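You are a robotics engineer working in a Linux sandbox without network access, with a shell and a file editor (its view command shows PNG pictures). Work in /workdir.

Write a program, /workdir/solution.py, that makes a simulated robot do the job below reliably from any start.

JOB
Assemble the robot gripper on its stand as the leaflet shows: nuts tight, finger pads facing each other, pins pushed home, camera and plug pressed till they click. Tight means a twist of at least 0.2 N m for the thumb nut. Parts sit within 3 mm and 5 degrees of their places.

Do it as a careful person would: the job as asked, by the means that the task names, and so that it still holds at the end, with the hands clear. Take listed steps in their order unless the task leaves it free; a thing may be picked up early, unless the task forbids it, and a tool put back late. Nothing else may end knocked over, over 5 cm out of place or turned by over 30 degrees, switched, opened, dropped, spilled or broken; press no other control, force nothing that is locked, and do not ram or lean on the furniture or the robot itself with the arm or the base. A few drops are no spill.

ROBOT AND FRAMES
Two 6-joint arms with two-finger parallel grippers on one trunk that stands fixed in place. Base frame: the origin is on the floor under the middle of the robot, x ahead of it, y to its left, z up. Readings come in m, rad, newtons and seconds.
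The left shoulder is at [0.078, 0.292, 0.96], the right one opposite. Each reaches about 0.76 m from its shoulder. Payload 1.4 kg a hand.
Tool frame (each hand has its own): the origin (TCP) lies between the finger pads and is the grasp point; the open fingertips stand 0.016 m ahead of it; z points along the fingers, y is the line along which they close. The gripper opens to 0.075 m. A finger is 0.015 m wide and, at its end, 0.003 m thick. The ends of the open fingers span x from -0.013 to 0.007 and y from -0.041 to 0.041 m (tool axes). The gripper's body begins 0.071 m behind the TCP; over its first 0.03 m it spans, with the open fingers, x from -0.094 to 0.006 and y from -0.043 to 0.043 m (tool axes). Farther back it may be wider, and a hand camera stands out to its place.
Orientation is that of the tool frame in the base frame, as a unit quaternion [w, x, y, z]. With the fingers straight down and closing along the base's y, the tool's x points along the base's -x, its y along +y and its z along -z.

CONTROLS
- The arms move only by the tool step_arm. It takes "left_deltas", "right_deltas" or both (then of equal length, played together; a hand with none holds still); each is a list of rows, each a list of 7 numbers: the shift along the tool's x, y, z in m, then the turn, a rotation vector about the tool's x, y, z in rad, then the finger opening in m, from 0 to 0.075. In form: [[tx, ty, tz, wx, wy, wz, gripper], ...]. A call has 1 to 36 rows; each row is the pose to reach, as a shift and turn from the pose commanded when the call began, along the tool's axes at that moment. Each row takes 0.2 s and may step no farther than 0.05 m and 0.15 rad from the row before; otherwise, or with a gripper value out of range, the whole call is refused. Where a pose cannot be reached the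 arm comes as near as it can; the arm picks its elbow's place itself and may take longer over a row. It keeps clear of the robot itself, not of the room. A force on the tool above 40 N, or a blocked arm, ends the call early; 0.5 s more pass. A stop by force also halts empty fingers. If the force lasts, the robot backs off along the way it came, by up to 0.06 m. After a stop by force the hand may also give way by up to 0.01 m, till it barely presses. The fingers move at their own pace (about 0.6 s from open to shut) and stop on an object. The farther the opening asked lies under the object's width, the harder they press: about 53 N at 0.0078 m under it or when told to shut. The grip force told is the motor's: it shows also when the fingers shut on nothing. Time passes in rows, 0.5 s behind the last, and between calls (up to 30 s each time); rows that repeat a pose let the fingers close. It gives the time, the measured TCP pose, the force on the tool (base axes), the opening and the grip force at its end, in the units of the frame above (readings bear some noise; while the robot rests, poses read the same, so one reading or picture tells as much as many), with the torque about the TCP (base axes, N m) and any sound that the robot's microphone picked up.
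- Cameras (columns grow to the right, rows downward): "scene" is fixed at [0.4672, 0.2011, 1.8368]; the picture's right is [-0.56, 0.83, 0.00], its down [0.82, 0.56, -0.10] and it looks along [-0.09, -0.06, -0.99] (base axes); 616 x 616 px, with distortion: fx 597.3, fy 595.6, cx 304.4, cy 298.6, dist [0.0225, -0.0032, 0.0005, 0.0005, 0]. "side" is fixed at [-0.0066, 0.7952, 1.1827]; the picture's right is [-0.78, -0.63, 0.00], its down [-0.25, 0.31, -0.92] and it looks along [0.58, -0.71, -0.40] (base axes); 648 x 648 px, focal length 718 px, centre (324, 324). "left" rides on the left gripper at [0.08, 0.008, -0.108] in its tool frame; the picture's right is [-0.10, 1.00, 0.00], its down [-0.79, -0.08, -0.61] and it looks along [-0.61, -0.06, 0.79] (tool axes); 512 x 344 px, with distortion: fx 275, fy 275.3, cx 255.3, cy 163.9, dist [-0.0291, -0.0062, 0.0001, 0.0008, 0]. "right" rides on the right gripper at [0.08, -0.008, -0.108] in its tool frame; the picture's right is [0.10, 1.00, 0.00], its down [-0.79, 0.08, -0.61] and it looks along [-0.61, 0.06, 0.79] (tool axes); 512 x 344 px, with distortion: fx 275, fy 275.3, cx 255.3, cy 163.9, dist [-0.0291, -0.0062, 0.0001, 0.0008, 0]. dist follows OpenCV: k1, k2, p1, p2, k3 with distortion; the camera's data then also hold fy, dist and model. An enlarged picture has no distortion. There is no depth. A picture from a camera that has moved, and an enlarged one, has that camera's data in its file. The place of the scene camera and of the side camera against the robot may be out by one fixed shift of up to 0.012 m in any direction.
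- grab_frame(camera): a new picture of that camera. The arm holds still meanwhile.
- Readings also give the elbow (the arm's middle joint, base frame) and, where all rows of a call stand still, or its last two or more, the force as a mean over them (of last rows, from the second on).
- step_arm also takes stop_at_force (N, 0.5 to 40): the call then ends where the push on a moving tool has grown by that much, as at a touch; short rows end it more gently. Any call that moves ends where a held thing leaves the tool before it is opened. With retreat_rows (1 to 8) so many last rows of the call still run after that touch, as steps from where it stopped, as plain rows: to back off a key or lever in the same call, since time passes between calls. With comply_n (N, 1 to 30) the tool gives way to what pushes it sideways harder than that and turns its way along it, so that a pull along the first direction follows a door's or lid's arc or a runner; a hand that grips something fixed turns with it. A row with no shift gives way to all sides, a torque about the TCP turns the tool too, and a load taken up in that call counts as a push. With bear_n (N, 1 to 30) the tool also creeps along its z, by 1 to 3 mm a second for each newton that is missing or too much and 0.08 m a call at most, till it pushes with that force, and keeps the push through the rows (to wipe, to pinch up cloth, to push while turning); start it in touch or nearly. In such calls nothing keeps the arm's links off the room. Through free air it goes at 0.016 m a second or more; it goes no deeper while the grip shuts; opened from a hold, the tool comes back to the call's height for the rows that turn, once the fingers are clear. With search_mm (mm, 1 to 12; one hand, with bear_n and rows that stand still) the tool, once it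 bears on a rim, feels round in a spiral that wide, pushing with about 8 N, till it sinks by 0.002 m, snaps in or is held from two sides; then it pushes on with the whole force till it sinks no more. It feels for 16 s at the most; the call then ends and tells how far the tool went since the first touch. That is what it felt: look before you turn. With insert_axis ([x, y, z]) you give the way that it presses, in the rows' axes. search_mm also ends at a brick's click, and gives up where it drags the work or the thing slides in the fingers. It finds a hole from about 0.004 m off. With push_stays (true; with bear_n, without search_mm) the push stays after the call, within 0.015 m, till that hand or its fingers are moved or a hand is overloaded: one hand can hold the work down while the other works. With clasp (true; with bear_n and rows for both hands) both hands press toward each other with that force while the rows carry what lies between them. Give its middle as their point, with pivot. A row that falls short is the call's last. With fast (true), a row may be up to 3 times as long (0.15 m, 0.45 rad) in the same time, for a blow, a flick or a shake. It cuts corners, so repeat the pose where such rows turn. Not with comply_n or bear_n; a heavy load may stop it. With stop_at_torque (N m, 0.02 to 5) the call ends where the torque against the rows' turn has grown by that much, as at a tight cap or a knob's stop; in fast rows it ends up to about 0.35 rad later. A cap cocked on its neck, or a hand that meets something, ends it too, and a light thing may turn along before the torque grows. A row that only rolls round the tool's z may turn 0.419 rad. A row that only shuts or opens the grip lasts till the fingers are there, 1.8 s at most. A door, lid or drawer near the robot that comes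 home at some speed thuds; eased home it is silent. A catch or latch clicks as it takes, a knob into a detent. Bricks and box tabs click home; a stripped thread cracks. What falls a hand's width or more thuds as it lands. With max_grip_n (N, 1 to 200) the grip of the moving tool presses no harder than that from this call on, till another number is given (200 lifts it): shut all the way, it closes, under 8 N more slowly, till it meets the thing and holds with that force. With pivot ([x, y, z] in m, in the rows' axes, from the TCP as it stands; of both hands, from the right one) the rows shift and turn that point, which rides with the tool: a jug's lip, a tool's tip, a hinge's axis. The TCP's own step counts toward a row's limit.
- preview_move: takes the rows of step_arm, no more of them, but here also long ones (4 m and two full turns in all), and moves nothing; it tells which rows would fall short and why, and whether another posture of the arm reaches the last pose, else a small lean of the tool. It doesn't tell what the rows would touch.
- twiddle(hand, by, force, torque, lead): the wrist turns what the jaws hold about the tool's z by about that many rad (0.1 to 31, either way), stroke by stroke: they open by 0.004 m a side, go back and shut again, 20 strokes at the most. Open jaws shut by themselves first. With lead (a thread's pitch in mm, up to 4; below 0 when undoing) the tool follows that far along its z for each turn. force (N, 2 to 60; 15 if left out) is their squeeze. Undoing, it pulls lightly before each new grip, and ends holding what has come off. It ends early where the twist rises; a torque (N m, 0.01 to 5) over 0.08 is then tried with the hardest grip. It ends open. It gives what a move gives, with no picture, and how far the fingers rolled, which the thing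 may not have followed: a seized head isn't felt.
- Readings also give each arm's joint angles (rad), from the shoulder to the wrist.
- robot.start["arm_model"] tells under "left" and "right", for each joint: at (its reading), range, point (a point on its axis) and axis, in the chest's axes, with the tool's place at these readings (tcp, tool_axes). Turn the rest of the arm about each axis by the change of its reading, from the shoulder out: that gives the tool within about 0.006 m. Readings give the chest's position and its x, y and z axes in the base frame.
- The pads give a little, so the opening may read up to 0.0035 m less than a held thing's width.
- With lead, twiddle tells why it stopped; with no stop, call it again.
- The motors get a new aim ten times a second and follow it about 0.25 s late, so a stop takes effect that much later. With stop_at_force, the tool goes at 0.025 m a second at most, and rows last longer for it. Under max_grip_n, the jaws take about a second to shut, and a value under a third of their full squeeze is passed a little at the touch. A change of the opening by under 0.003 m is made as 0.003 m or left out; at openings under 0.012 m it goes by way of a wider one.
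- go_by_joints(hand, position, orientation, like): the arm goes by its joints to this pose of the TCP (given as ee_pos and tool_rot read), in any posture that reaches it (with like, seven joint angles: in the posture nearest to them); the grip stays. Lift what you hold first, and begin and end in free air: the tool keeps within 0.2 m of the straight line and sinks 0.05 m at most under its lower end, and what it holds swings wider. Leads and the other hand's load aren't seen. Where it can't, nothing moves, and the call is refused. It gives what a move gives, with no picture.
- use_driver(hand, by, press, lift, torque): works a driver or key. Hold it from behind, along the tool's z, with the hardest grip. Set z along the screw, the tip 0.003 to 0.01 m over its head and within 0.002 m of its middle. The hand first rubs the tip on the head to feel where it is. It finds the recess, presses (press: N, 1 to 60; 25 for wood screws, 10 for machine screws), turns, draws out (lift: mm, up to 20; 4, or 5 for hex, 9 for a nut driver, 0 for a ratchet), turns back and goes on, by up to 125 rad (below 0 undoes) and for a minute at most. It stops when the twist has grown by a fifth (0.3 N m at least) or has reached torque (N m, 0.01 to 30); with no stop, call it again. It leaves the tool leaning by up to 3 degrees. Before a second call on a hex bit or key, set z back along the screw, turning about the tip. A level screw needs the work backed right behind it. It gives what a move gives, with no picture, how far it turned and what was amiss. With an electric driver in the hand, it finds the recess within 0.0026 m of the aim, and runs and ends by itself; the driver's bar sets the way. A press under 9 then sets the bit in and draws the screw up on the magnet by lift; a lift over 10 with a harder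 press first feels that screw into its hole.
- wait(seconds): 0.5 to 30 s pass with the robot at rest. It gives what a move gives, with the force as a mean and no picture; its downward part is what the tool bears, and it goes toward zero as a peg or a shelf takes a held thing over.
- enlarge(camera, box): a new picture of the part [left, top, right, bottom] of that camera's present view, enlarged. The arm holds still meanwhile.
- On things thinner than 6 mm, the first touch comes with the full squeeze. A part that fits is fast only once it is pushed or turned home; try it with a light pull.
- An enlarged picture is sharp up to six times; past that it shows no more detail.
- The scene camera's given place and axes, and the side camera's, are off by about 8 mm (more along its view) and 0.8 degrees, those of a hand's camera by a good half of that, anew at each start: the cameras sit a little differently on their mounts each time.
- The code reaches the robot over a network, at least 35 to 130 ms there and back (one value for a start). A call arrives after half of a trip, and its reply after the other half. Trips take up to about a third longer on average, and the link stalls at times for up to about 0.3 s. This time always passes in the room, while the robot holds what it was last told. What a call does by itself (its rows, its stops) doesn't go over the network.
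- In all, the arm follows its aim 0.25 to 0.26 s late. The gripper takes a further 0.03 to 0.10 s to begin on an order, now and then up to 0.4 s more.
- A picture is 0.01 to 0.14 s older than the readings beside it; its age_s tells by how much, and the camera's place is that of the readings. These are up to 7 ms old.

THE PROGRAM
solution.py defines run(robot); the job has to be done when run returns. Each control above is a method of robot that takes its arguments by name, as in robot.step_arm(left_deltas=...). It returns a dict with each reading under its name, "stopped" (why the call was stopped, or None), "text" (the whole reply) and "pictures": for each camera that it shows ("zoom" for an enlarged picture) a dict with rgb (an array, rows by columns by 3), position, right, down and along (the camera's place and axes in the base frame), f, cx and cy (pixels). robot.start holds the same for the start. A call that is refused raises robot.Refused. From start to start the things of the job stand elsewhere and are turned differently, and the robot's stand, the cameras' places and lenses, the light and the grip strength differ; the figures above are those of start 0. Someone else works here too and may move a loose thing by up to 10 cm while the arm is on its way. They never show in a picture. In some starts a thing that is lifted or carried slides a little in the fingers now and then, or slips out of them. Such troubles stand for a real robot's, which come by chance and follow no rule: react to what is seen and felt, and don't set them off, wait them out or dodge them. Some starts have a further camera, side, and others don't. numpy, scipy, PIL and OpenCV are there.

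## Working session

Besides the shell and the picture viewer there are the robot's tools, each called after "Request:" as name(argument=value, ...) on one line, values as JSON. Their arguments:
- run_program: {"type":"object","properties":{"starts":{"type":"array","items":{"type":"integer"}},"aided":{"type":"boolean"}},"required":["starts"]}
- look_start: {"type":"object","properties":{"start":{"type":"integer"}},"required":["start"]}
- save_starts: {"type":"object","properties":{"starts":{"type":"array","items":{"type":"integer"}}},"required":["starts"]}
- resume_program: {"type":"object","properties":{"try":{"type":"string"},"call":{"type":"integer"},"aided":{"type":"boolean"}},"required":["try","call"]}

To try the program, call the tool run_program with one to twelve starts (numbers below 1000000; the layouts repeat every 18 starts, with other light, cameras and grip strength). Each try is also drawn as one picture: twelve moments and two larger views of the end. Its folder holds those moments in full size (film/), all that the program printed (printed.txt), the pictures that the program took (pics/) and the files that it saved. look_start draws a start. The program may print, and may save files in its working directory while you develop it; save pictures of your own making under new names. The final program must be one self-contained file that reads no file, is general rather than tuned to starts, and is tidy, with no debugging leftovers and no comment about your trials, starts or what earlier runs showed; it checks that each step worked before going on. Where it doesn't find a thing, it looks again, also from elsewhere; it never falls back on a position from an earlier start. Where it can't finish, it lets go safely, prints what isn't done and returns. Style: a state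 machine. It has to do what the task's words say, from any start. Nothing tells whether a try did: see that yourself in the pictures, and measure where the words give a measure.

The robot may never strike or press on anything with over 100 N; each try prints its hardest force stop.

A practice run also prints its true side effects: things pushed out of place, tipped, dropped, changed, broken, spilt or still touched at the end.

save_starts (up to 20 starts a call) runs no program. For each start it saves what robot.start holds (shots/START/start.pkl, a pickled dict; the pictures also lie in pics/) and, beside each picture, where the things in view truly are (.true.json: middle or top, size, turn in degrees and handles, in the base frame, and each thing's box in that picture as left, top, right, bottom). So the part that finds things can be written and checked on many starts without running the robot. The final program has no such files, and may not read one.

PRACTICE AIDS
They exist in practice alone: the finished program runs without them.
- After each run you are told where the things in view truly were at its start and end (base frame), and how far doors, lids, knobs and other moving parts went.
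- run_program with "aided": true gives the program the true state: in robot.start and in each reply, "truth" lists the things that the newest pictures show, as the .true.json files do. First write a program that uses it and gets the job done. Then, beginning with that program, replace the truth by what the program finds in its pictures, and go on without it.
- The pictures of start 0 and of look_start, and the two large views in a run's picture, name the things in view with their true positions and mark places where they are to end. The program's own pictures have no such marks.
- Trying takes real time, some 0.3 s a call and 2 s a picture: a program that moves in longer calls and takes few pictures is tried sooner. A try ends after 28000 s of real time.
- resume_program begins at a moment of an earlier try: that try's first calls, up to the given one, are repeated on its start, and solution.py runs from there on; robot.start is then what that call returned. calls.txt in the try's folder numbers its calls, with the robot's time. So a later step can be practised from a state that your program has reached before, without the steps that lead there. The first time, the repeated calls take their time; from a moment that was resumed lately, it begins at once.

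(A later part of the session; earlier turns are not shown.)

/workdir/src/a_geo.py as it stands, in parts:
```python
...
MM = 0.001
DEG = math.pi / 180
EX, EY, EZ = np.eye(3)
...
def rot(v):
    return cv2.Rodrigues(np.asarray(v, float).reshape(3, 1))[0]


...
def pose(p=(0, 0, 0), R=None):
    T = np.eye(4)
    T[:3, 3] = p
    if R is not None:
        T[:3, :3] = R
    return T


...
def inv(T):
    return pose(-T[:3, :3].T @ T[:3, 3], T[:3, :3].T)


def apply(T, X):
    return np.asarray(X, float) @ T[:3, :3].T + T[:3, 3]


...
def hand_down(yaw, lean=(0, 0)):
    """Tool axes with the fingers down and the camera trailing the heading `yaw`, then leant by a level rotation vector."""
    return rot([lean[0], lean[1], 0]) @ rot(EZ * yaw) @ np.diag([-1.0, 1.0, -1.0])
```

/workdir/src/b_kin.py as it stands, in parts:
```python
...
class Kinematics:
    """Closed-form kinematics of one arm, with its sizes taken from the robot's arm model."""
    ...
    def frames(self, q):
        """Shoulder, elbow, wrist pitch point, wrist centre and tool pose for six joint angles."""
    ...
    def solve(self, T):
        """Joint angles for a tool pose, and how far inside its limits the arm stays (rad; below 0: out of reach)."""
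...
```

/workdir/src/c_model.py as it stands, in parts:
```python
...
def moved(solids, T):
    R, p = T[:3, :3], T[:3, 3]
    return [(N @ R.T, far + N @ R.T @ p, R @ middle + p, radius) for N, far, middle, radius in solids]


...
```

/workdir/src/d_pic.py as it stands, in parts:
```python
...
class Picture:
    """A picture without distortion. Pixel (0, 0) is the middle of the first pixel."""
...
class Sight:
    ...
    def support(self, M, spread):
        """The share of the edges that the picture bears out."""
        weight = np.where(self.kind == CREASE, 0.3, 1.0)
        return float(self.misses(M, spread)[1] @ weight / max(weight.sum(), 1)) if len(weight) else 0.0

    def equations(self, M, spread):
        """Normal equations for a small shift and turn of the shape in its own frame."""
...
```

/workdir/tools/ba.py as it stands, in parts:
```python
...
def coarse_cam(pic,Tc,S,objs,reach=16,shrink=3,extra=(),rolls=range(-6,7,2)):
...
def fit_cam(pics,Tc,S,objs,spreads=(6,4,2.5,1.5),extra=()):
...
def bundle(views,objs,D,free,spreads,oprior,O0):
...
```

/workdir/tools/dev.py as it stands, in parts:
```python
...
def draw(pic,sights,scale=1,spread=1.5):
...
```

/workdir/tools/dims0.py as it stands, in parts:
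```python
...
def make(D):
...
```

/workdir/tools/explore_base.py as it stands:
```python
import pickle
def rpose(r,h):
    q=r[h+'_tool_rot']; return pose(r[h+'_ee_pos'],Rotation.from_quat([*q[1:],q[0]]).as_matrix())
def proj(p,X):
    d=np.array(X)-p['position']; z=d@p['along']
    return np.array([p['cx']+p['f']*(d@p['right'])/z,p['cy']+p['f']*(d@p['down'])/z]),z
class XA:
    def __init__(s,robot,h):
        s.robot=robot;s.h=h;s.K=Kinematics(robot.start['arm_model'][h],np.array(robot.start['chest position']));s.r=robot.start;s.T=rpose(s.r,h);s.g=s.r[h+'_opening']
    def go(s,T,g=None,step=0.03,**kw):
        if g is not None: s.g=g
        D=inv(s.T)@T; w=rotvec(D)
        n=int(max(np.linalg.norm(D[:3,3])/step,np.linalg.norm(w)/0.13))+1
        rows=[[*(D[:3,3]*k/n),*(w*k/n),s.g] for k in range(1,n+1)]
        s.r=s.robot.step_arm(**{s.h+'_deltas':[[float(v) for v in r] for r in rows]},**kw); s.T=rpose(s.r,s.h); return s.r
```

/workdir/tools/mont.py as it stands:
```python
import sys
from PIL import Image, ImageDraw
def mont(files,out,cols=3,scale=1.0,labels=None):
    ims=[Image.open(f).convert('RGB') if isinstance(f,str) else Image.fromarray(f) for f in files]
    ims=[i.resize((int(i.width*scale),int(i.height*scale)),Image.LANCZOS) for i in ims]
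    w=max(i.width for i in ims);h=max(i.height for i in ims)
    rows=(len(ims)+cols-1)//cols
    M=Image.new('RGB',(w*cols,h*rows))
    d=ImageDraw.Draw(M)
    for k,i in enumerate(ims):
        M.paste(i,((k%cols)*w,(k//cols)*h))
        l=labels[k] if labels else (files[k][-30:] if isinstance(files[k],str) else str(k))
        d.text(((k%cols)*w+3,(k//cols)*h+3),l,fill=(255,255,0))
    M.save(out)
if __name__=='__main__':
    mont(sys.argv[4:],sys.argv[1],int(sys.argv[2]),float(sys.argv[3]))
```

View /workdir/v/a.png

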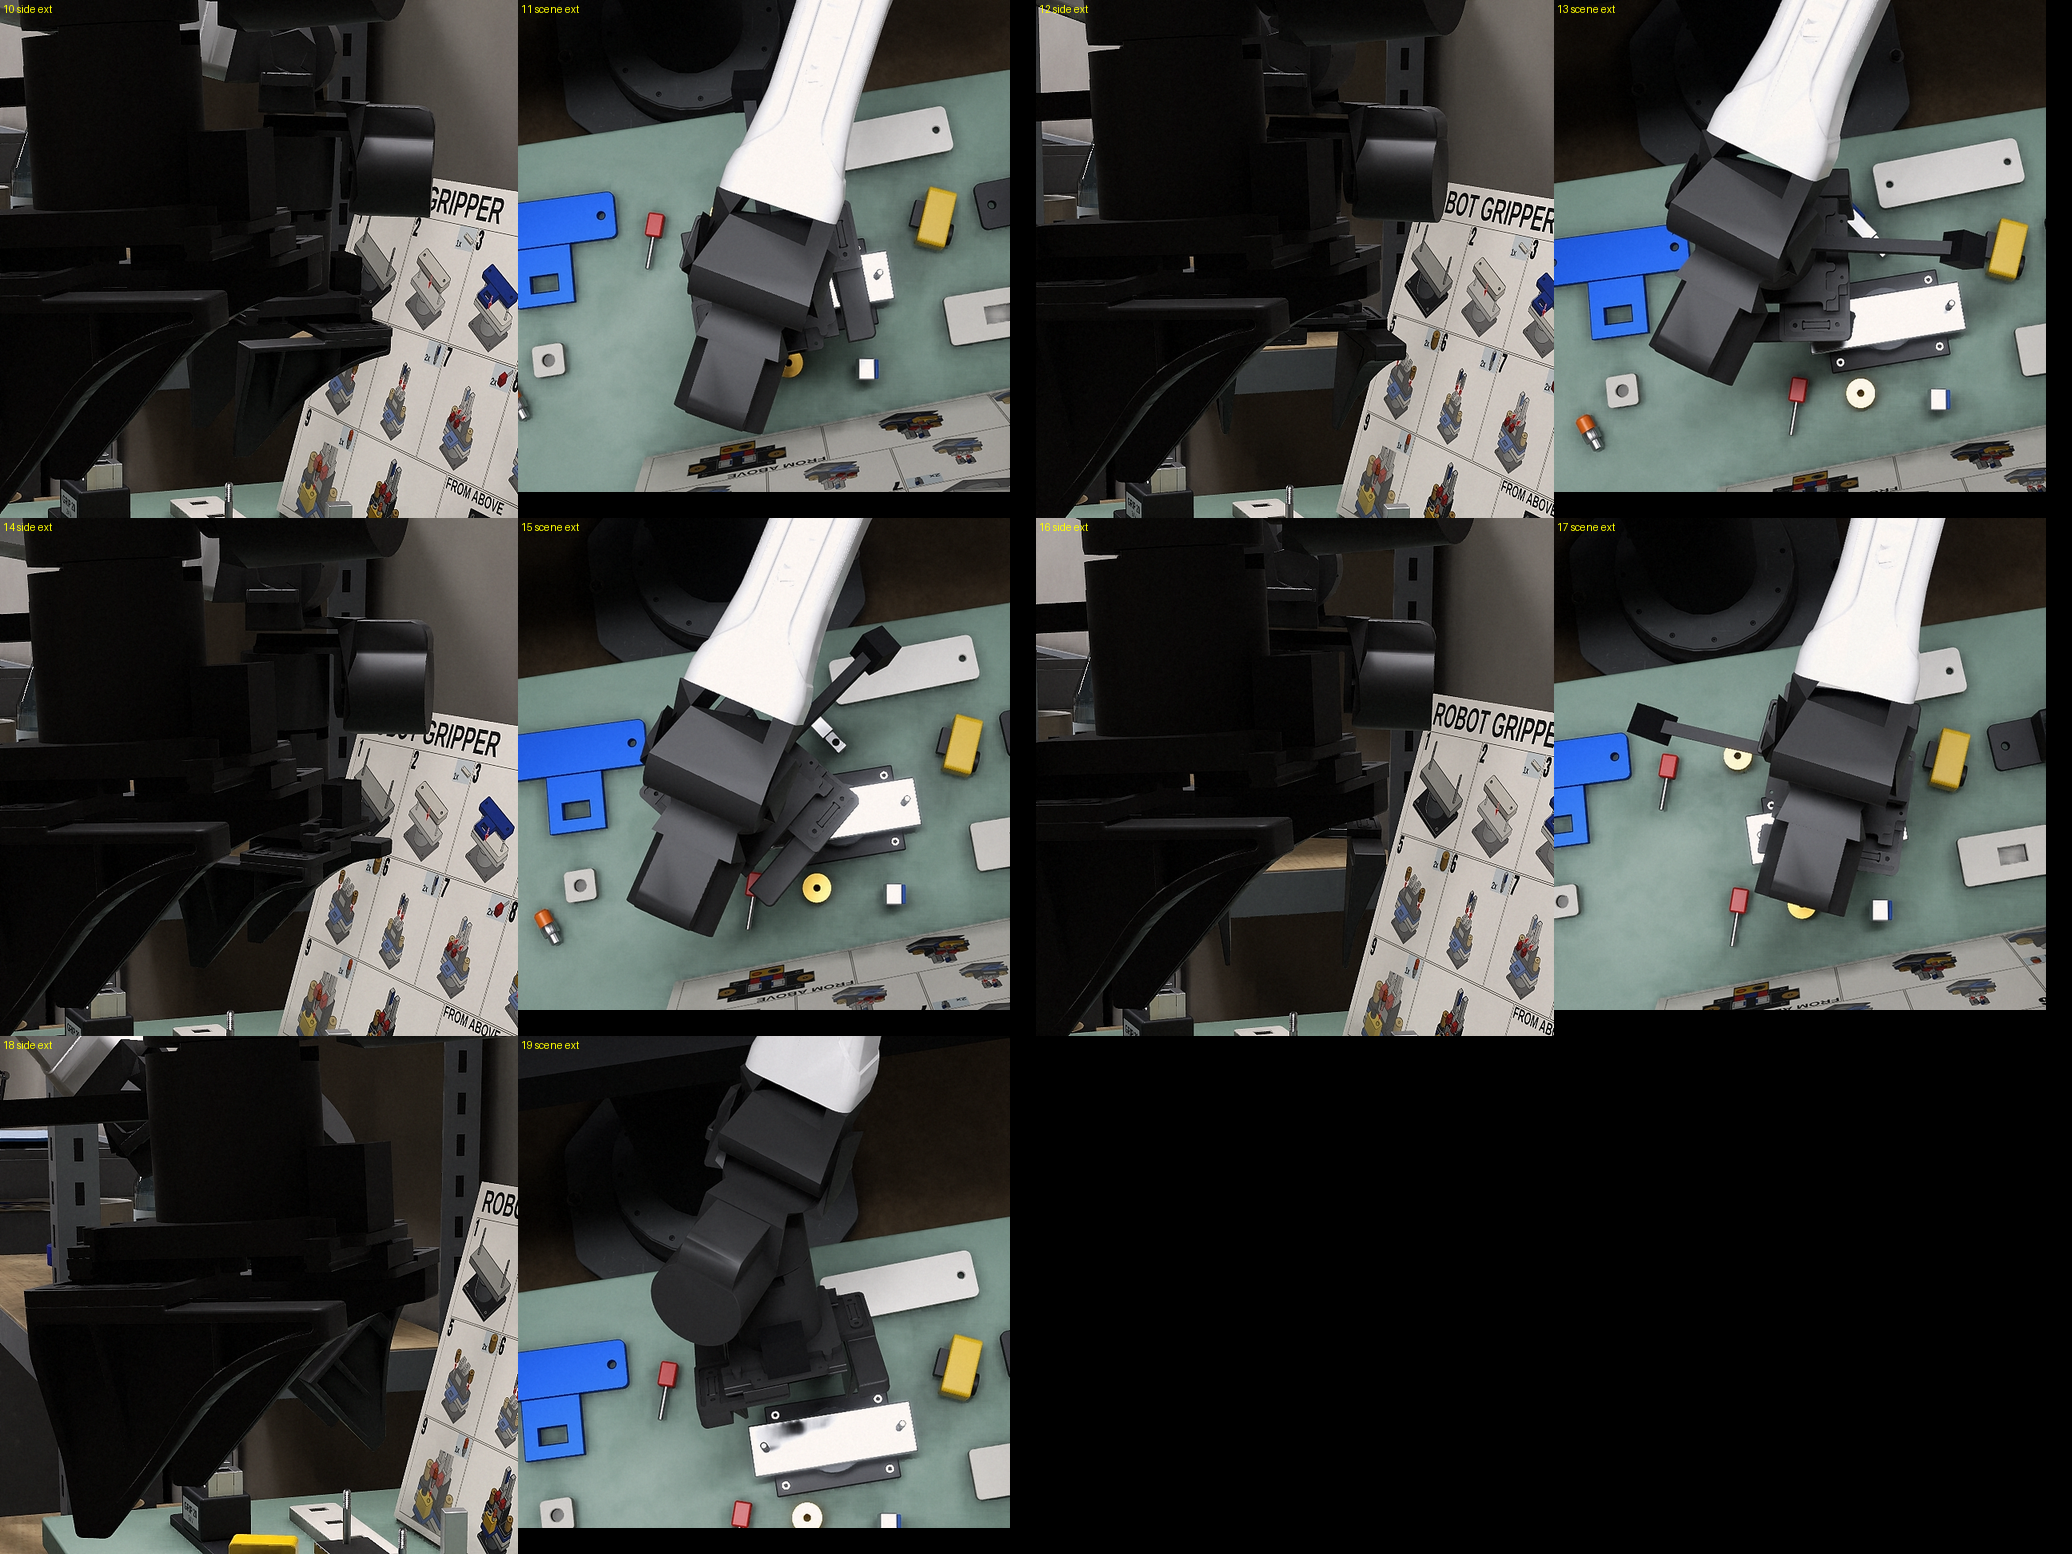

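```bash
cd /workdir && python3 - <<'E'
exec(open('tools/dev.py').read())
Z=pickle.load(open('runs/006_start5/z.pkl','rb'))
idx=[0,2,4,6,8,1,5,9,20,24,28,25]
g=lambda a:(255*(a/255.)**0.6).astype(np.uint8)
mont([g(Z[i][3]['rgb']) for i in idx],'v/a.png',4,1,[f"{i} {Z[i][0]} {Z[i][1]} {Z[i][4][Z[i][0]+'_opening']}" for i in idx])
E
```

```text
(no output)
```

View /workdir/v/a.png

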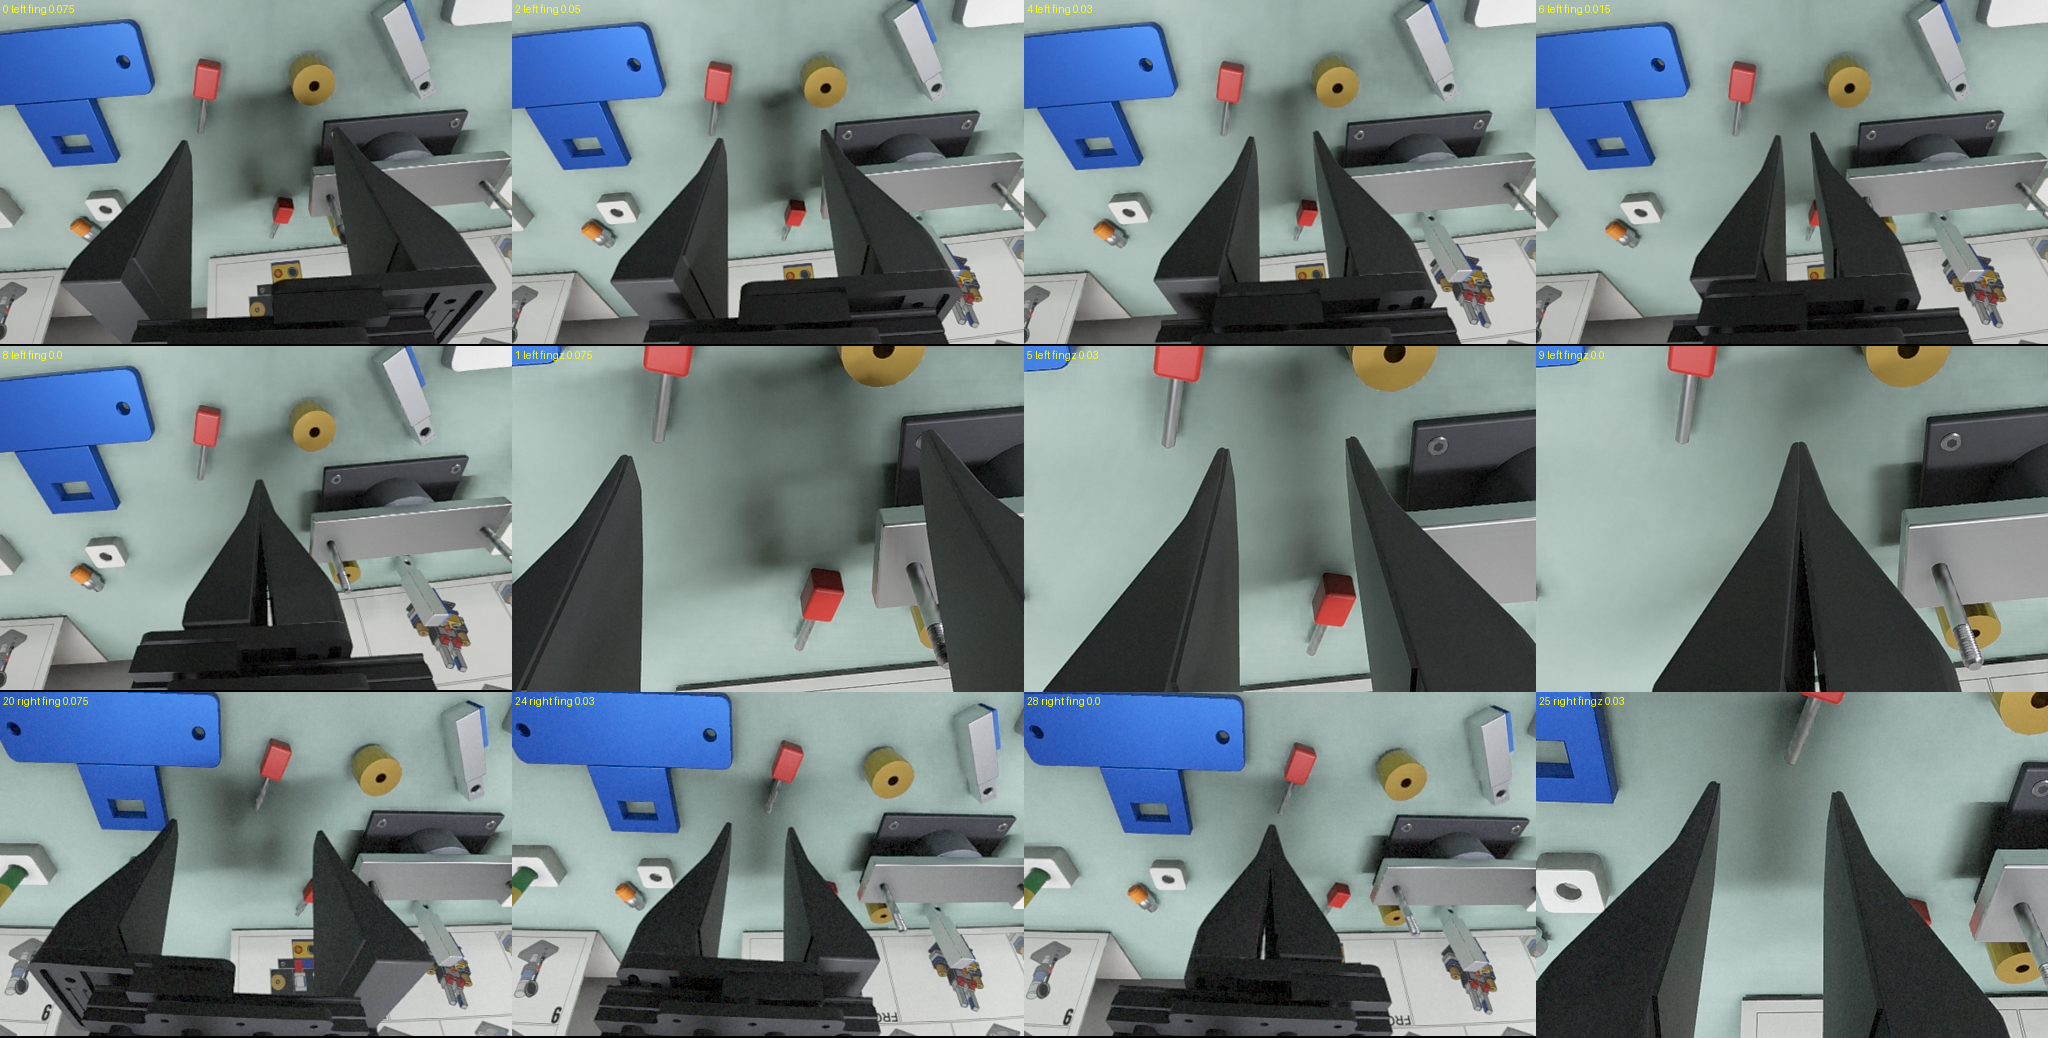

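```bash
cd /workdir && cat > tools/e3.py <<'E'
def run(robot):
    A={h:XA(robot,h) for h in('left','right')}
    park={'left':pose([0.2,0.42,0.98],hand_down(0.6)),'right':pose([0.2,-0.42,0.98],hand_down(-0.6))}
    out=[]
    def shot(cam,tag,box=None,a=None):
        r=robot.grab_frame(camera=cam) if box is None else robot.enlarge(camera=cam,box=box)
        p=list(r['pictures'].values())[0]
        out.append((cam,tag,box,p,{k:v for k,v in a.r.items() if k not in('text','truth','pictures')} if a else None)); return p
    def zoom(cam,tag,X,half,a):
        p=robot.start['pictures'][cam]; uv,z=proj(p,X); h=p['f']*half/z; uv=np.clip(uv,h,p['rgb'].shape[0]-h)
        shot(cam,tag,[int(uv[0]-h),int(uv[1]-h),int(uv[0]+h),int(uv[1]+h)],a)
    for h in A: A[h].go(park[h])
    A['right'].go(pose([0.1,-0.5,0.9],hand_down(-1.5)))
    a=A['left']
    a.go(pose([0.45,0.0,0.93],hand_down(-0.8)))
    R=rot(EZ*-80*DEG)@rot(EY*-80*DEG)@hand_down(0)
    for roll,g in((0,0.075),(0,0.0),(-45,0.075),(-90,0.075),(45,0.075),(90,0.075),(90,0.0)):
        T=pose([0.5,-0.12,0.9],R@rot(EZ*roll*DEG)); print(a.K.solve(T))
        a.go(T,g); a.r=robot.wait(seconds=1)
        zoom('scene','ext',apply(a.T,[-0.02,0,-0.11]),0.17,a)
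        zoom('scene','extz',apply(a.T,[-0.02,0,-0.035]),0.085,a)
        zoom('side','ext',apply(a.T,[-0.02,0,-0.11]),0.17,a)
    pickle.dump(out,open('z.pkl','wb'))
E
cat src/a_geo.py src/b_kin.py tools/explore_base.py tools/e3.py > solution.py
cat > tools/cal2.py <<'E'
exec(open('tools/ba.py').read())
D,objs,op,V=pickle.load(open('v/ba5.pkl','rb'))
D.update(pitch=57,sb_x=110,sb_y=80,sb_z=6,fl_z=42,fl_t=10,fl_y=44,stud_h=84,scr_x=46,scr_y=31,win_x=26,win_y=16,win_c=56,tab_w=52,tab_l=76,fi_t=20,fi_hz=10,cam_z=28,ft_z=8,ft_x=24,ft_y=14)
S=make(D)
Z=pickle.load(open('runs/006_start5/z.pkl','rb'))
def rpose(r,h):
    q=r[h+'_tool_rot']; return pose(r[h+'_ee_pos'],Rotation.from_quat([*q[1:],q[0]]).as_matrix())
from scipy.spatial import ConvexHull
def hull(P):
    P=np.array(P,float)*MM;e=np.unique(ConvexHull(P).equations.round(6),axis=0);c=P.mean(0);return(e[:,:3],-e[:,3],c,np.linalg.norm(P-c,axis=1).max())
def jaws(g):
    out=[]
    for s in(-1,1):
        out.append(hull([(x,s*(g/2+y),z) for z,xs,ys in((19,(-12,10),(-3,6)),(-71,(-75,12),(-3,26))) for x in xs for y in ys]))
    out.append(hull([(x,y,z) for x in(-94,12) for y in(-70,70) for z in(-60,-100)]))
    return out
X0={'left':np.array([[-0.097,-0.788,-0.608,0.08],[0.995,-0.078,-0.059,0.008],[-0.001,-0.611,0.791,-0.108],[0,0,0,1]]),'right':np.array([[0.097,-0.787,-0.609,0.08],[0.995,0.076,0.061,-0.008],[-0.001,-0.612,0.791,-0.108],[0,0,0,1]])}
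d=pickle.load(open('shots/5/start.pkl','rb'))
views=[]
Z1=pickle.load(open('runs/005_start5/z.pkl','rb'))
for k,(i0,i1) in enumerate(((0,13),(13,26))):
    full=Picture(Z1[i0][3],Z1[i0][0]);views.append(dict(pics=[Picture(z[3],z[0],full.table) for z in Z1[i0+1:i1]],full=full,T=V[k][1],name=Z1[i0][0]))
L=[(Z1[i],Z1[i+1]) for i in range(26,len(Z1),2)]+[(Z[i],Z[i+1]) for i in range(len(Z)) if Z[i][1]=='cal']
for za,zb in L:
    h=za[0];full=Picture(za[3],h);K=Kinematics(d['arm_model'][h],np.array([0,0,0.96]))
    q=K.solve(full.told@inv(X0[h]))[0]
    dq,m={'left':([0.303,0.486,-0.143,0.032,1.838,1.633],[-2.8,0,1]),'right':([1.055,-3.084,5.428,-5.104,1.476,5.365],[3,-.8,-2.7])}[h]
    T=K.frames(q+np.array(dq)*DEG)[-1]@X0[h]@pose(np.array(m)*MM)
    ex=moved(jaws(75),inv(X0[h]@pose(np.array(m)*MM)))
    U,_,Vt=np.linalg.svd(T[:3,:3]);T[:3,:3]=U@Vt
    v=dict(pics=[full,Picture(zb[3],h,full.table)],full=full,name=h,r=za[4],extra=ex)
    if h=='right': T=coarse_cam(full,T,S,objs,reach=6,extra=ex,rolls=(0,))
    v['T'],ss,C=fit_cam([full],T,S,objs,extra=ex)
    views.append(v)
O0=[T for n,T in objs]
free=[f for f in D if f not in('fl_x',)]
sd=bundle(views,objs,D,free,(0.8,0.6,0.4,0.3,0.25,0.25),op,O0)
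print(' '.join(f'{f}={D[f]:.2f}' for f in free))
for v in views: v['sup']=np.mean([s.support(inv(v['T'])@objs[k][1],1.5) for k,s in v['ss']])
print(np.array([v['sup'] for v in views]).round(2))
pickle.dump((D,objs,op,[(v['name'],v['T'],v['full'].told,v['cov'],v.get('r'),v['sup']) for v in views]),open('v/ba6.pkl','wb'))
ims=[draw(p,[(s,inv(v['T'])@objs[k][1]) for k,s in v['ss'] if s.picture is p],2) for v in (views[16],views[60]) for p in v['pics']]
mont(ims,'v/a.png',2,1)
E
```

```text
(no output)
```

Request:
run_program(starts=[5])

```text
start 5: the program ran to its end; ended at 41 s after 39 calls; force stops 0; side effects: none; picture: runs/007_start5/film.png
truly, at the start (base frame, m): spacer plate middle [0.358, 0.192, 0.726], turned -88.0 degrees; camera bracket middle [0.412, -0.131, 0.725], turned 88.0 degrees; gripper body middle [0.432, 0.344, 0.753], turned -88.0 degrees; padded finger middle [0.397, 0.104, 0.729], turned 124.0 degrees; lock pin middle [0.418, -0.029, 0.727], turned -108.0 degrees; padded finger middle [0.563, 0.144, 0.754], turned 80.0 degrees; lock pin middle [0.549, 0.018, 0.727], turned -108.0 degrees; thumb nut middle [0.406, 0.041, 0.733], turned -100.0 degrees; thumb nut middle [0.546, 0.078, 0.733], turned -144.0 degrees; wrist camera middle [0.439, 0.23, 0.736], turned 156.0 degrees; link plug middle [0.542, -0.168, 0.727], turned -158.0 degrees; shock cradle middle [0.39, -0.255, 0.74], turned -90.0 degrees; pop shield middle [0.5, -0.309, 0.812], turned -90.0 degrees; battery middle [0.5, -0.243, 0.749], turned -90.0 degrees; stem middle [0.38, -0.335, 0.744], turned -90.0 degrees; leaflet middle [0.663, 0.15, 0.867], turned -89.0 degrees
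truly, at the end (base frame, m): spacer plate middle [0.358, 0.192, 0.726], turned -88.0 degrees; camera bracket middle [0.412, -0.131, 0.725], turned 88.0 degrees; gripper body middle [0.432, 0.344, 0.753], turned -88.0 degrees; padded finger middle [0.397, 0.104, 0.729], turned 124.0 degrees; lock pin middle [0.418, -0.029, 0.727], turned -108.0 degrees; padded finger middle [0.563, 0.144, 0.754], turned 80.0 degrees; lock pin middle [0.549, 0.018, 0.727], turned -108.0 degrees; thumb nut middle [0.406, 0.041, 0.733], turned -100.0 degrees; thumb nut middle [0.546, 0.078, 0.733], turned -144.0 degrees; wrist camera middle [0.439, 0.23, 0.736], turned 156.0 degrees; link plug middle [0.542, -0.168, 0.727], turned -158.0 degrees; battery middle [0.5, -0.243, 0.749], turned -90.0 degrees; pop shield middle [0.5, -0.309, 0.812], turned -90.0 degrees; shock cradle middle [0.39, -0.255, 0.74], turned -90.0 degrees; stem middle [0.38, -0.335, 0.744], turned -90.0 degrees; leaflet middle [0.663, 0.15, 0.867], turned -89.0 degrees
(array([ 0.57302677,  0.83006043,  1.60447818, -0.60997273,  0.76380582,
       -0.18516721]), np.float64(0.7288958168836244))
(array([ 0.57302677,  0.83006043,  1.60447818, -0.60997273,  0.76380582,
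       -0.18516721]), np.float64(0.7288958168836244))
(array([ 0.52859967,  0.9278738 ,  1.46798844, -0.55884457,  0.72087056,
        0.58333727]), np.float64(0.6859605645513714))
(array([ 0.50468131,  1.01972942,  1.42486125, -0.60014205,  0.69781811,
        1.35894296]), np.float64(0.6629081062634787))
(array([ 0.61483467,  0.7902609 ,  1.75109149, -0.72710264,  0.80432923,
       -0.95599864]), np.float64(0.7694192293486879))
(array([ 0.62668077,  0.83878321,  1.82383949, -0.85107617,  0.81582987,
       -1.73747598]), np.float64(0.3220140185469742))
(array([ 0.62668077,  0.83878321,  1.82383949, -0.85107617,  0.81582987,
       -1.73747598]), np.float64(0.3220140185469742))
```

```bash
cd /workdir && export OMP_NUM_THREADS=1 OPENBLAS_NUM_THREADS=1; time python3 tools/cal2.py
```

```text
pitch=57.20 sb_x=109.79 sb_y=79.95 sb_z=5.78 scr_x=46.24 scr_y=31.01 scr_d=7.52 col_d=57.25 col_h=25.03 fl_z=41.58 fl_t=9.55 fl_y=43.69 stud_d=5.79 stud_h=83.52 sp_R=6.48 sp_hole=5.93 sp_f=0.39 br_R=6.47 br_hole=7.56 tab_w=51.20 tab_l=75.64 win_x=25.88 win_y=15.88 win_c=56.10 bo_t=7.50 bo_R=6.24 ho_x=57.52 ho_y=44.31 ho_z=46.23 ho_f=3.76 so_x=20.25 so_y=29.81 so_c=17.04 so_ix=10.37 so_iy=14.57 so_hz=57.19 so_hd=4.72 lab_x=44.63 lab_z=20.68 lab_c=26.64 bo_hole=7.33 nut_d=25.41 nut_c=4.94 nut_cd=19.46 nut_hole=5.98 pin_h=21.91 pin_d=4.94 pin_f=2.50 fi_x=13.72 fi_y=18.16 fi_t=19.69 ta_x=10.25 ta_y=13.89 pad_y=16.75 pad_z=27.13 pad_top=66.97 fi_hz=9.97 fi_hd=5.81 fi_f=1.28 cam_z=27.92 cam_f=3.31 ft_x=24.20 ft_y=14.62 ft_z=7.85 len_d=19.48 len_x=-10.96 len_z=3.60 sock_x=14.00 sock_d=12.00 pl_stub=8.89 pl_sd=9.91 pl_col=18.81 pl_cd=13.74 pl_f=3.64
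[0.45 0.59 0.7  0.71 0.64 0.68 0.7  0.61 0.69 0.71 0.66 0.67 0.69 0.7  0.62 0.7  0.56 0.59 0.6  0.66 0.72 0.6  0.6  0.68 0.68 0.73 0.7  0.64 0.64 0.72 0.65 0.73 0.66 0.7  0.67 0.68 0.69 0.62 0.7
 0.72 0.72 0.67 0.74 0.72 0.77 0.77 0.77 0.78 0.78 0.8  0.75 0.75 0.73 0.76 0.74 0.72 0.7  0.73 0.73 0.71 0.71 0.7  0.68 0.67 0.68 0.66 0.69 0.66 0.68 0.69 0.7  0.71 0.69 0.7  0.64 0.63 0.64 0.67
 0.66 0.67 0.64 0.67 0.66 0.7  0.7  0.7  0.7  0.7  0.71 0.68 0.7  0.67 0.08 0.68 0.68 0.71 0.67 0.65 0.68 0.68 0.67 0.68 0.67 0.67 0.73 0.72 0.72 0.76 0.72 0.76 0.73 0.73 0.72 0.74 0.71 0.75 0.63
 0.63 0.64 0.63 0.62 0.6  0.65 0.67 0.68 0.67 0.69 0.7  0.63 0.64 0.65 0.62 0.67 0.68]
real	1m45.056s
user	1m43.386s
sys	0m1.352s
```

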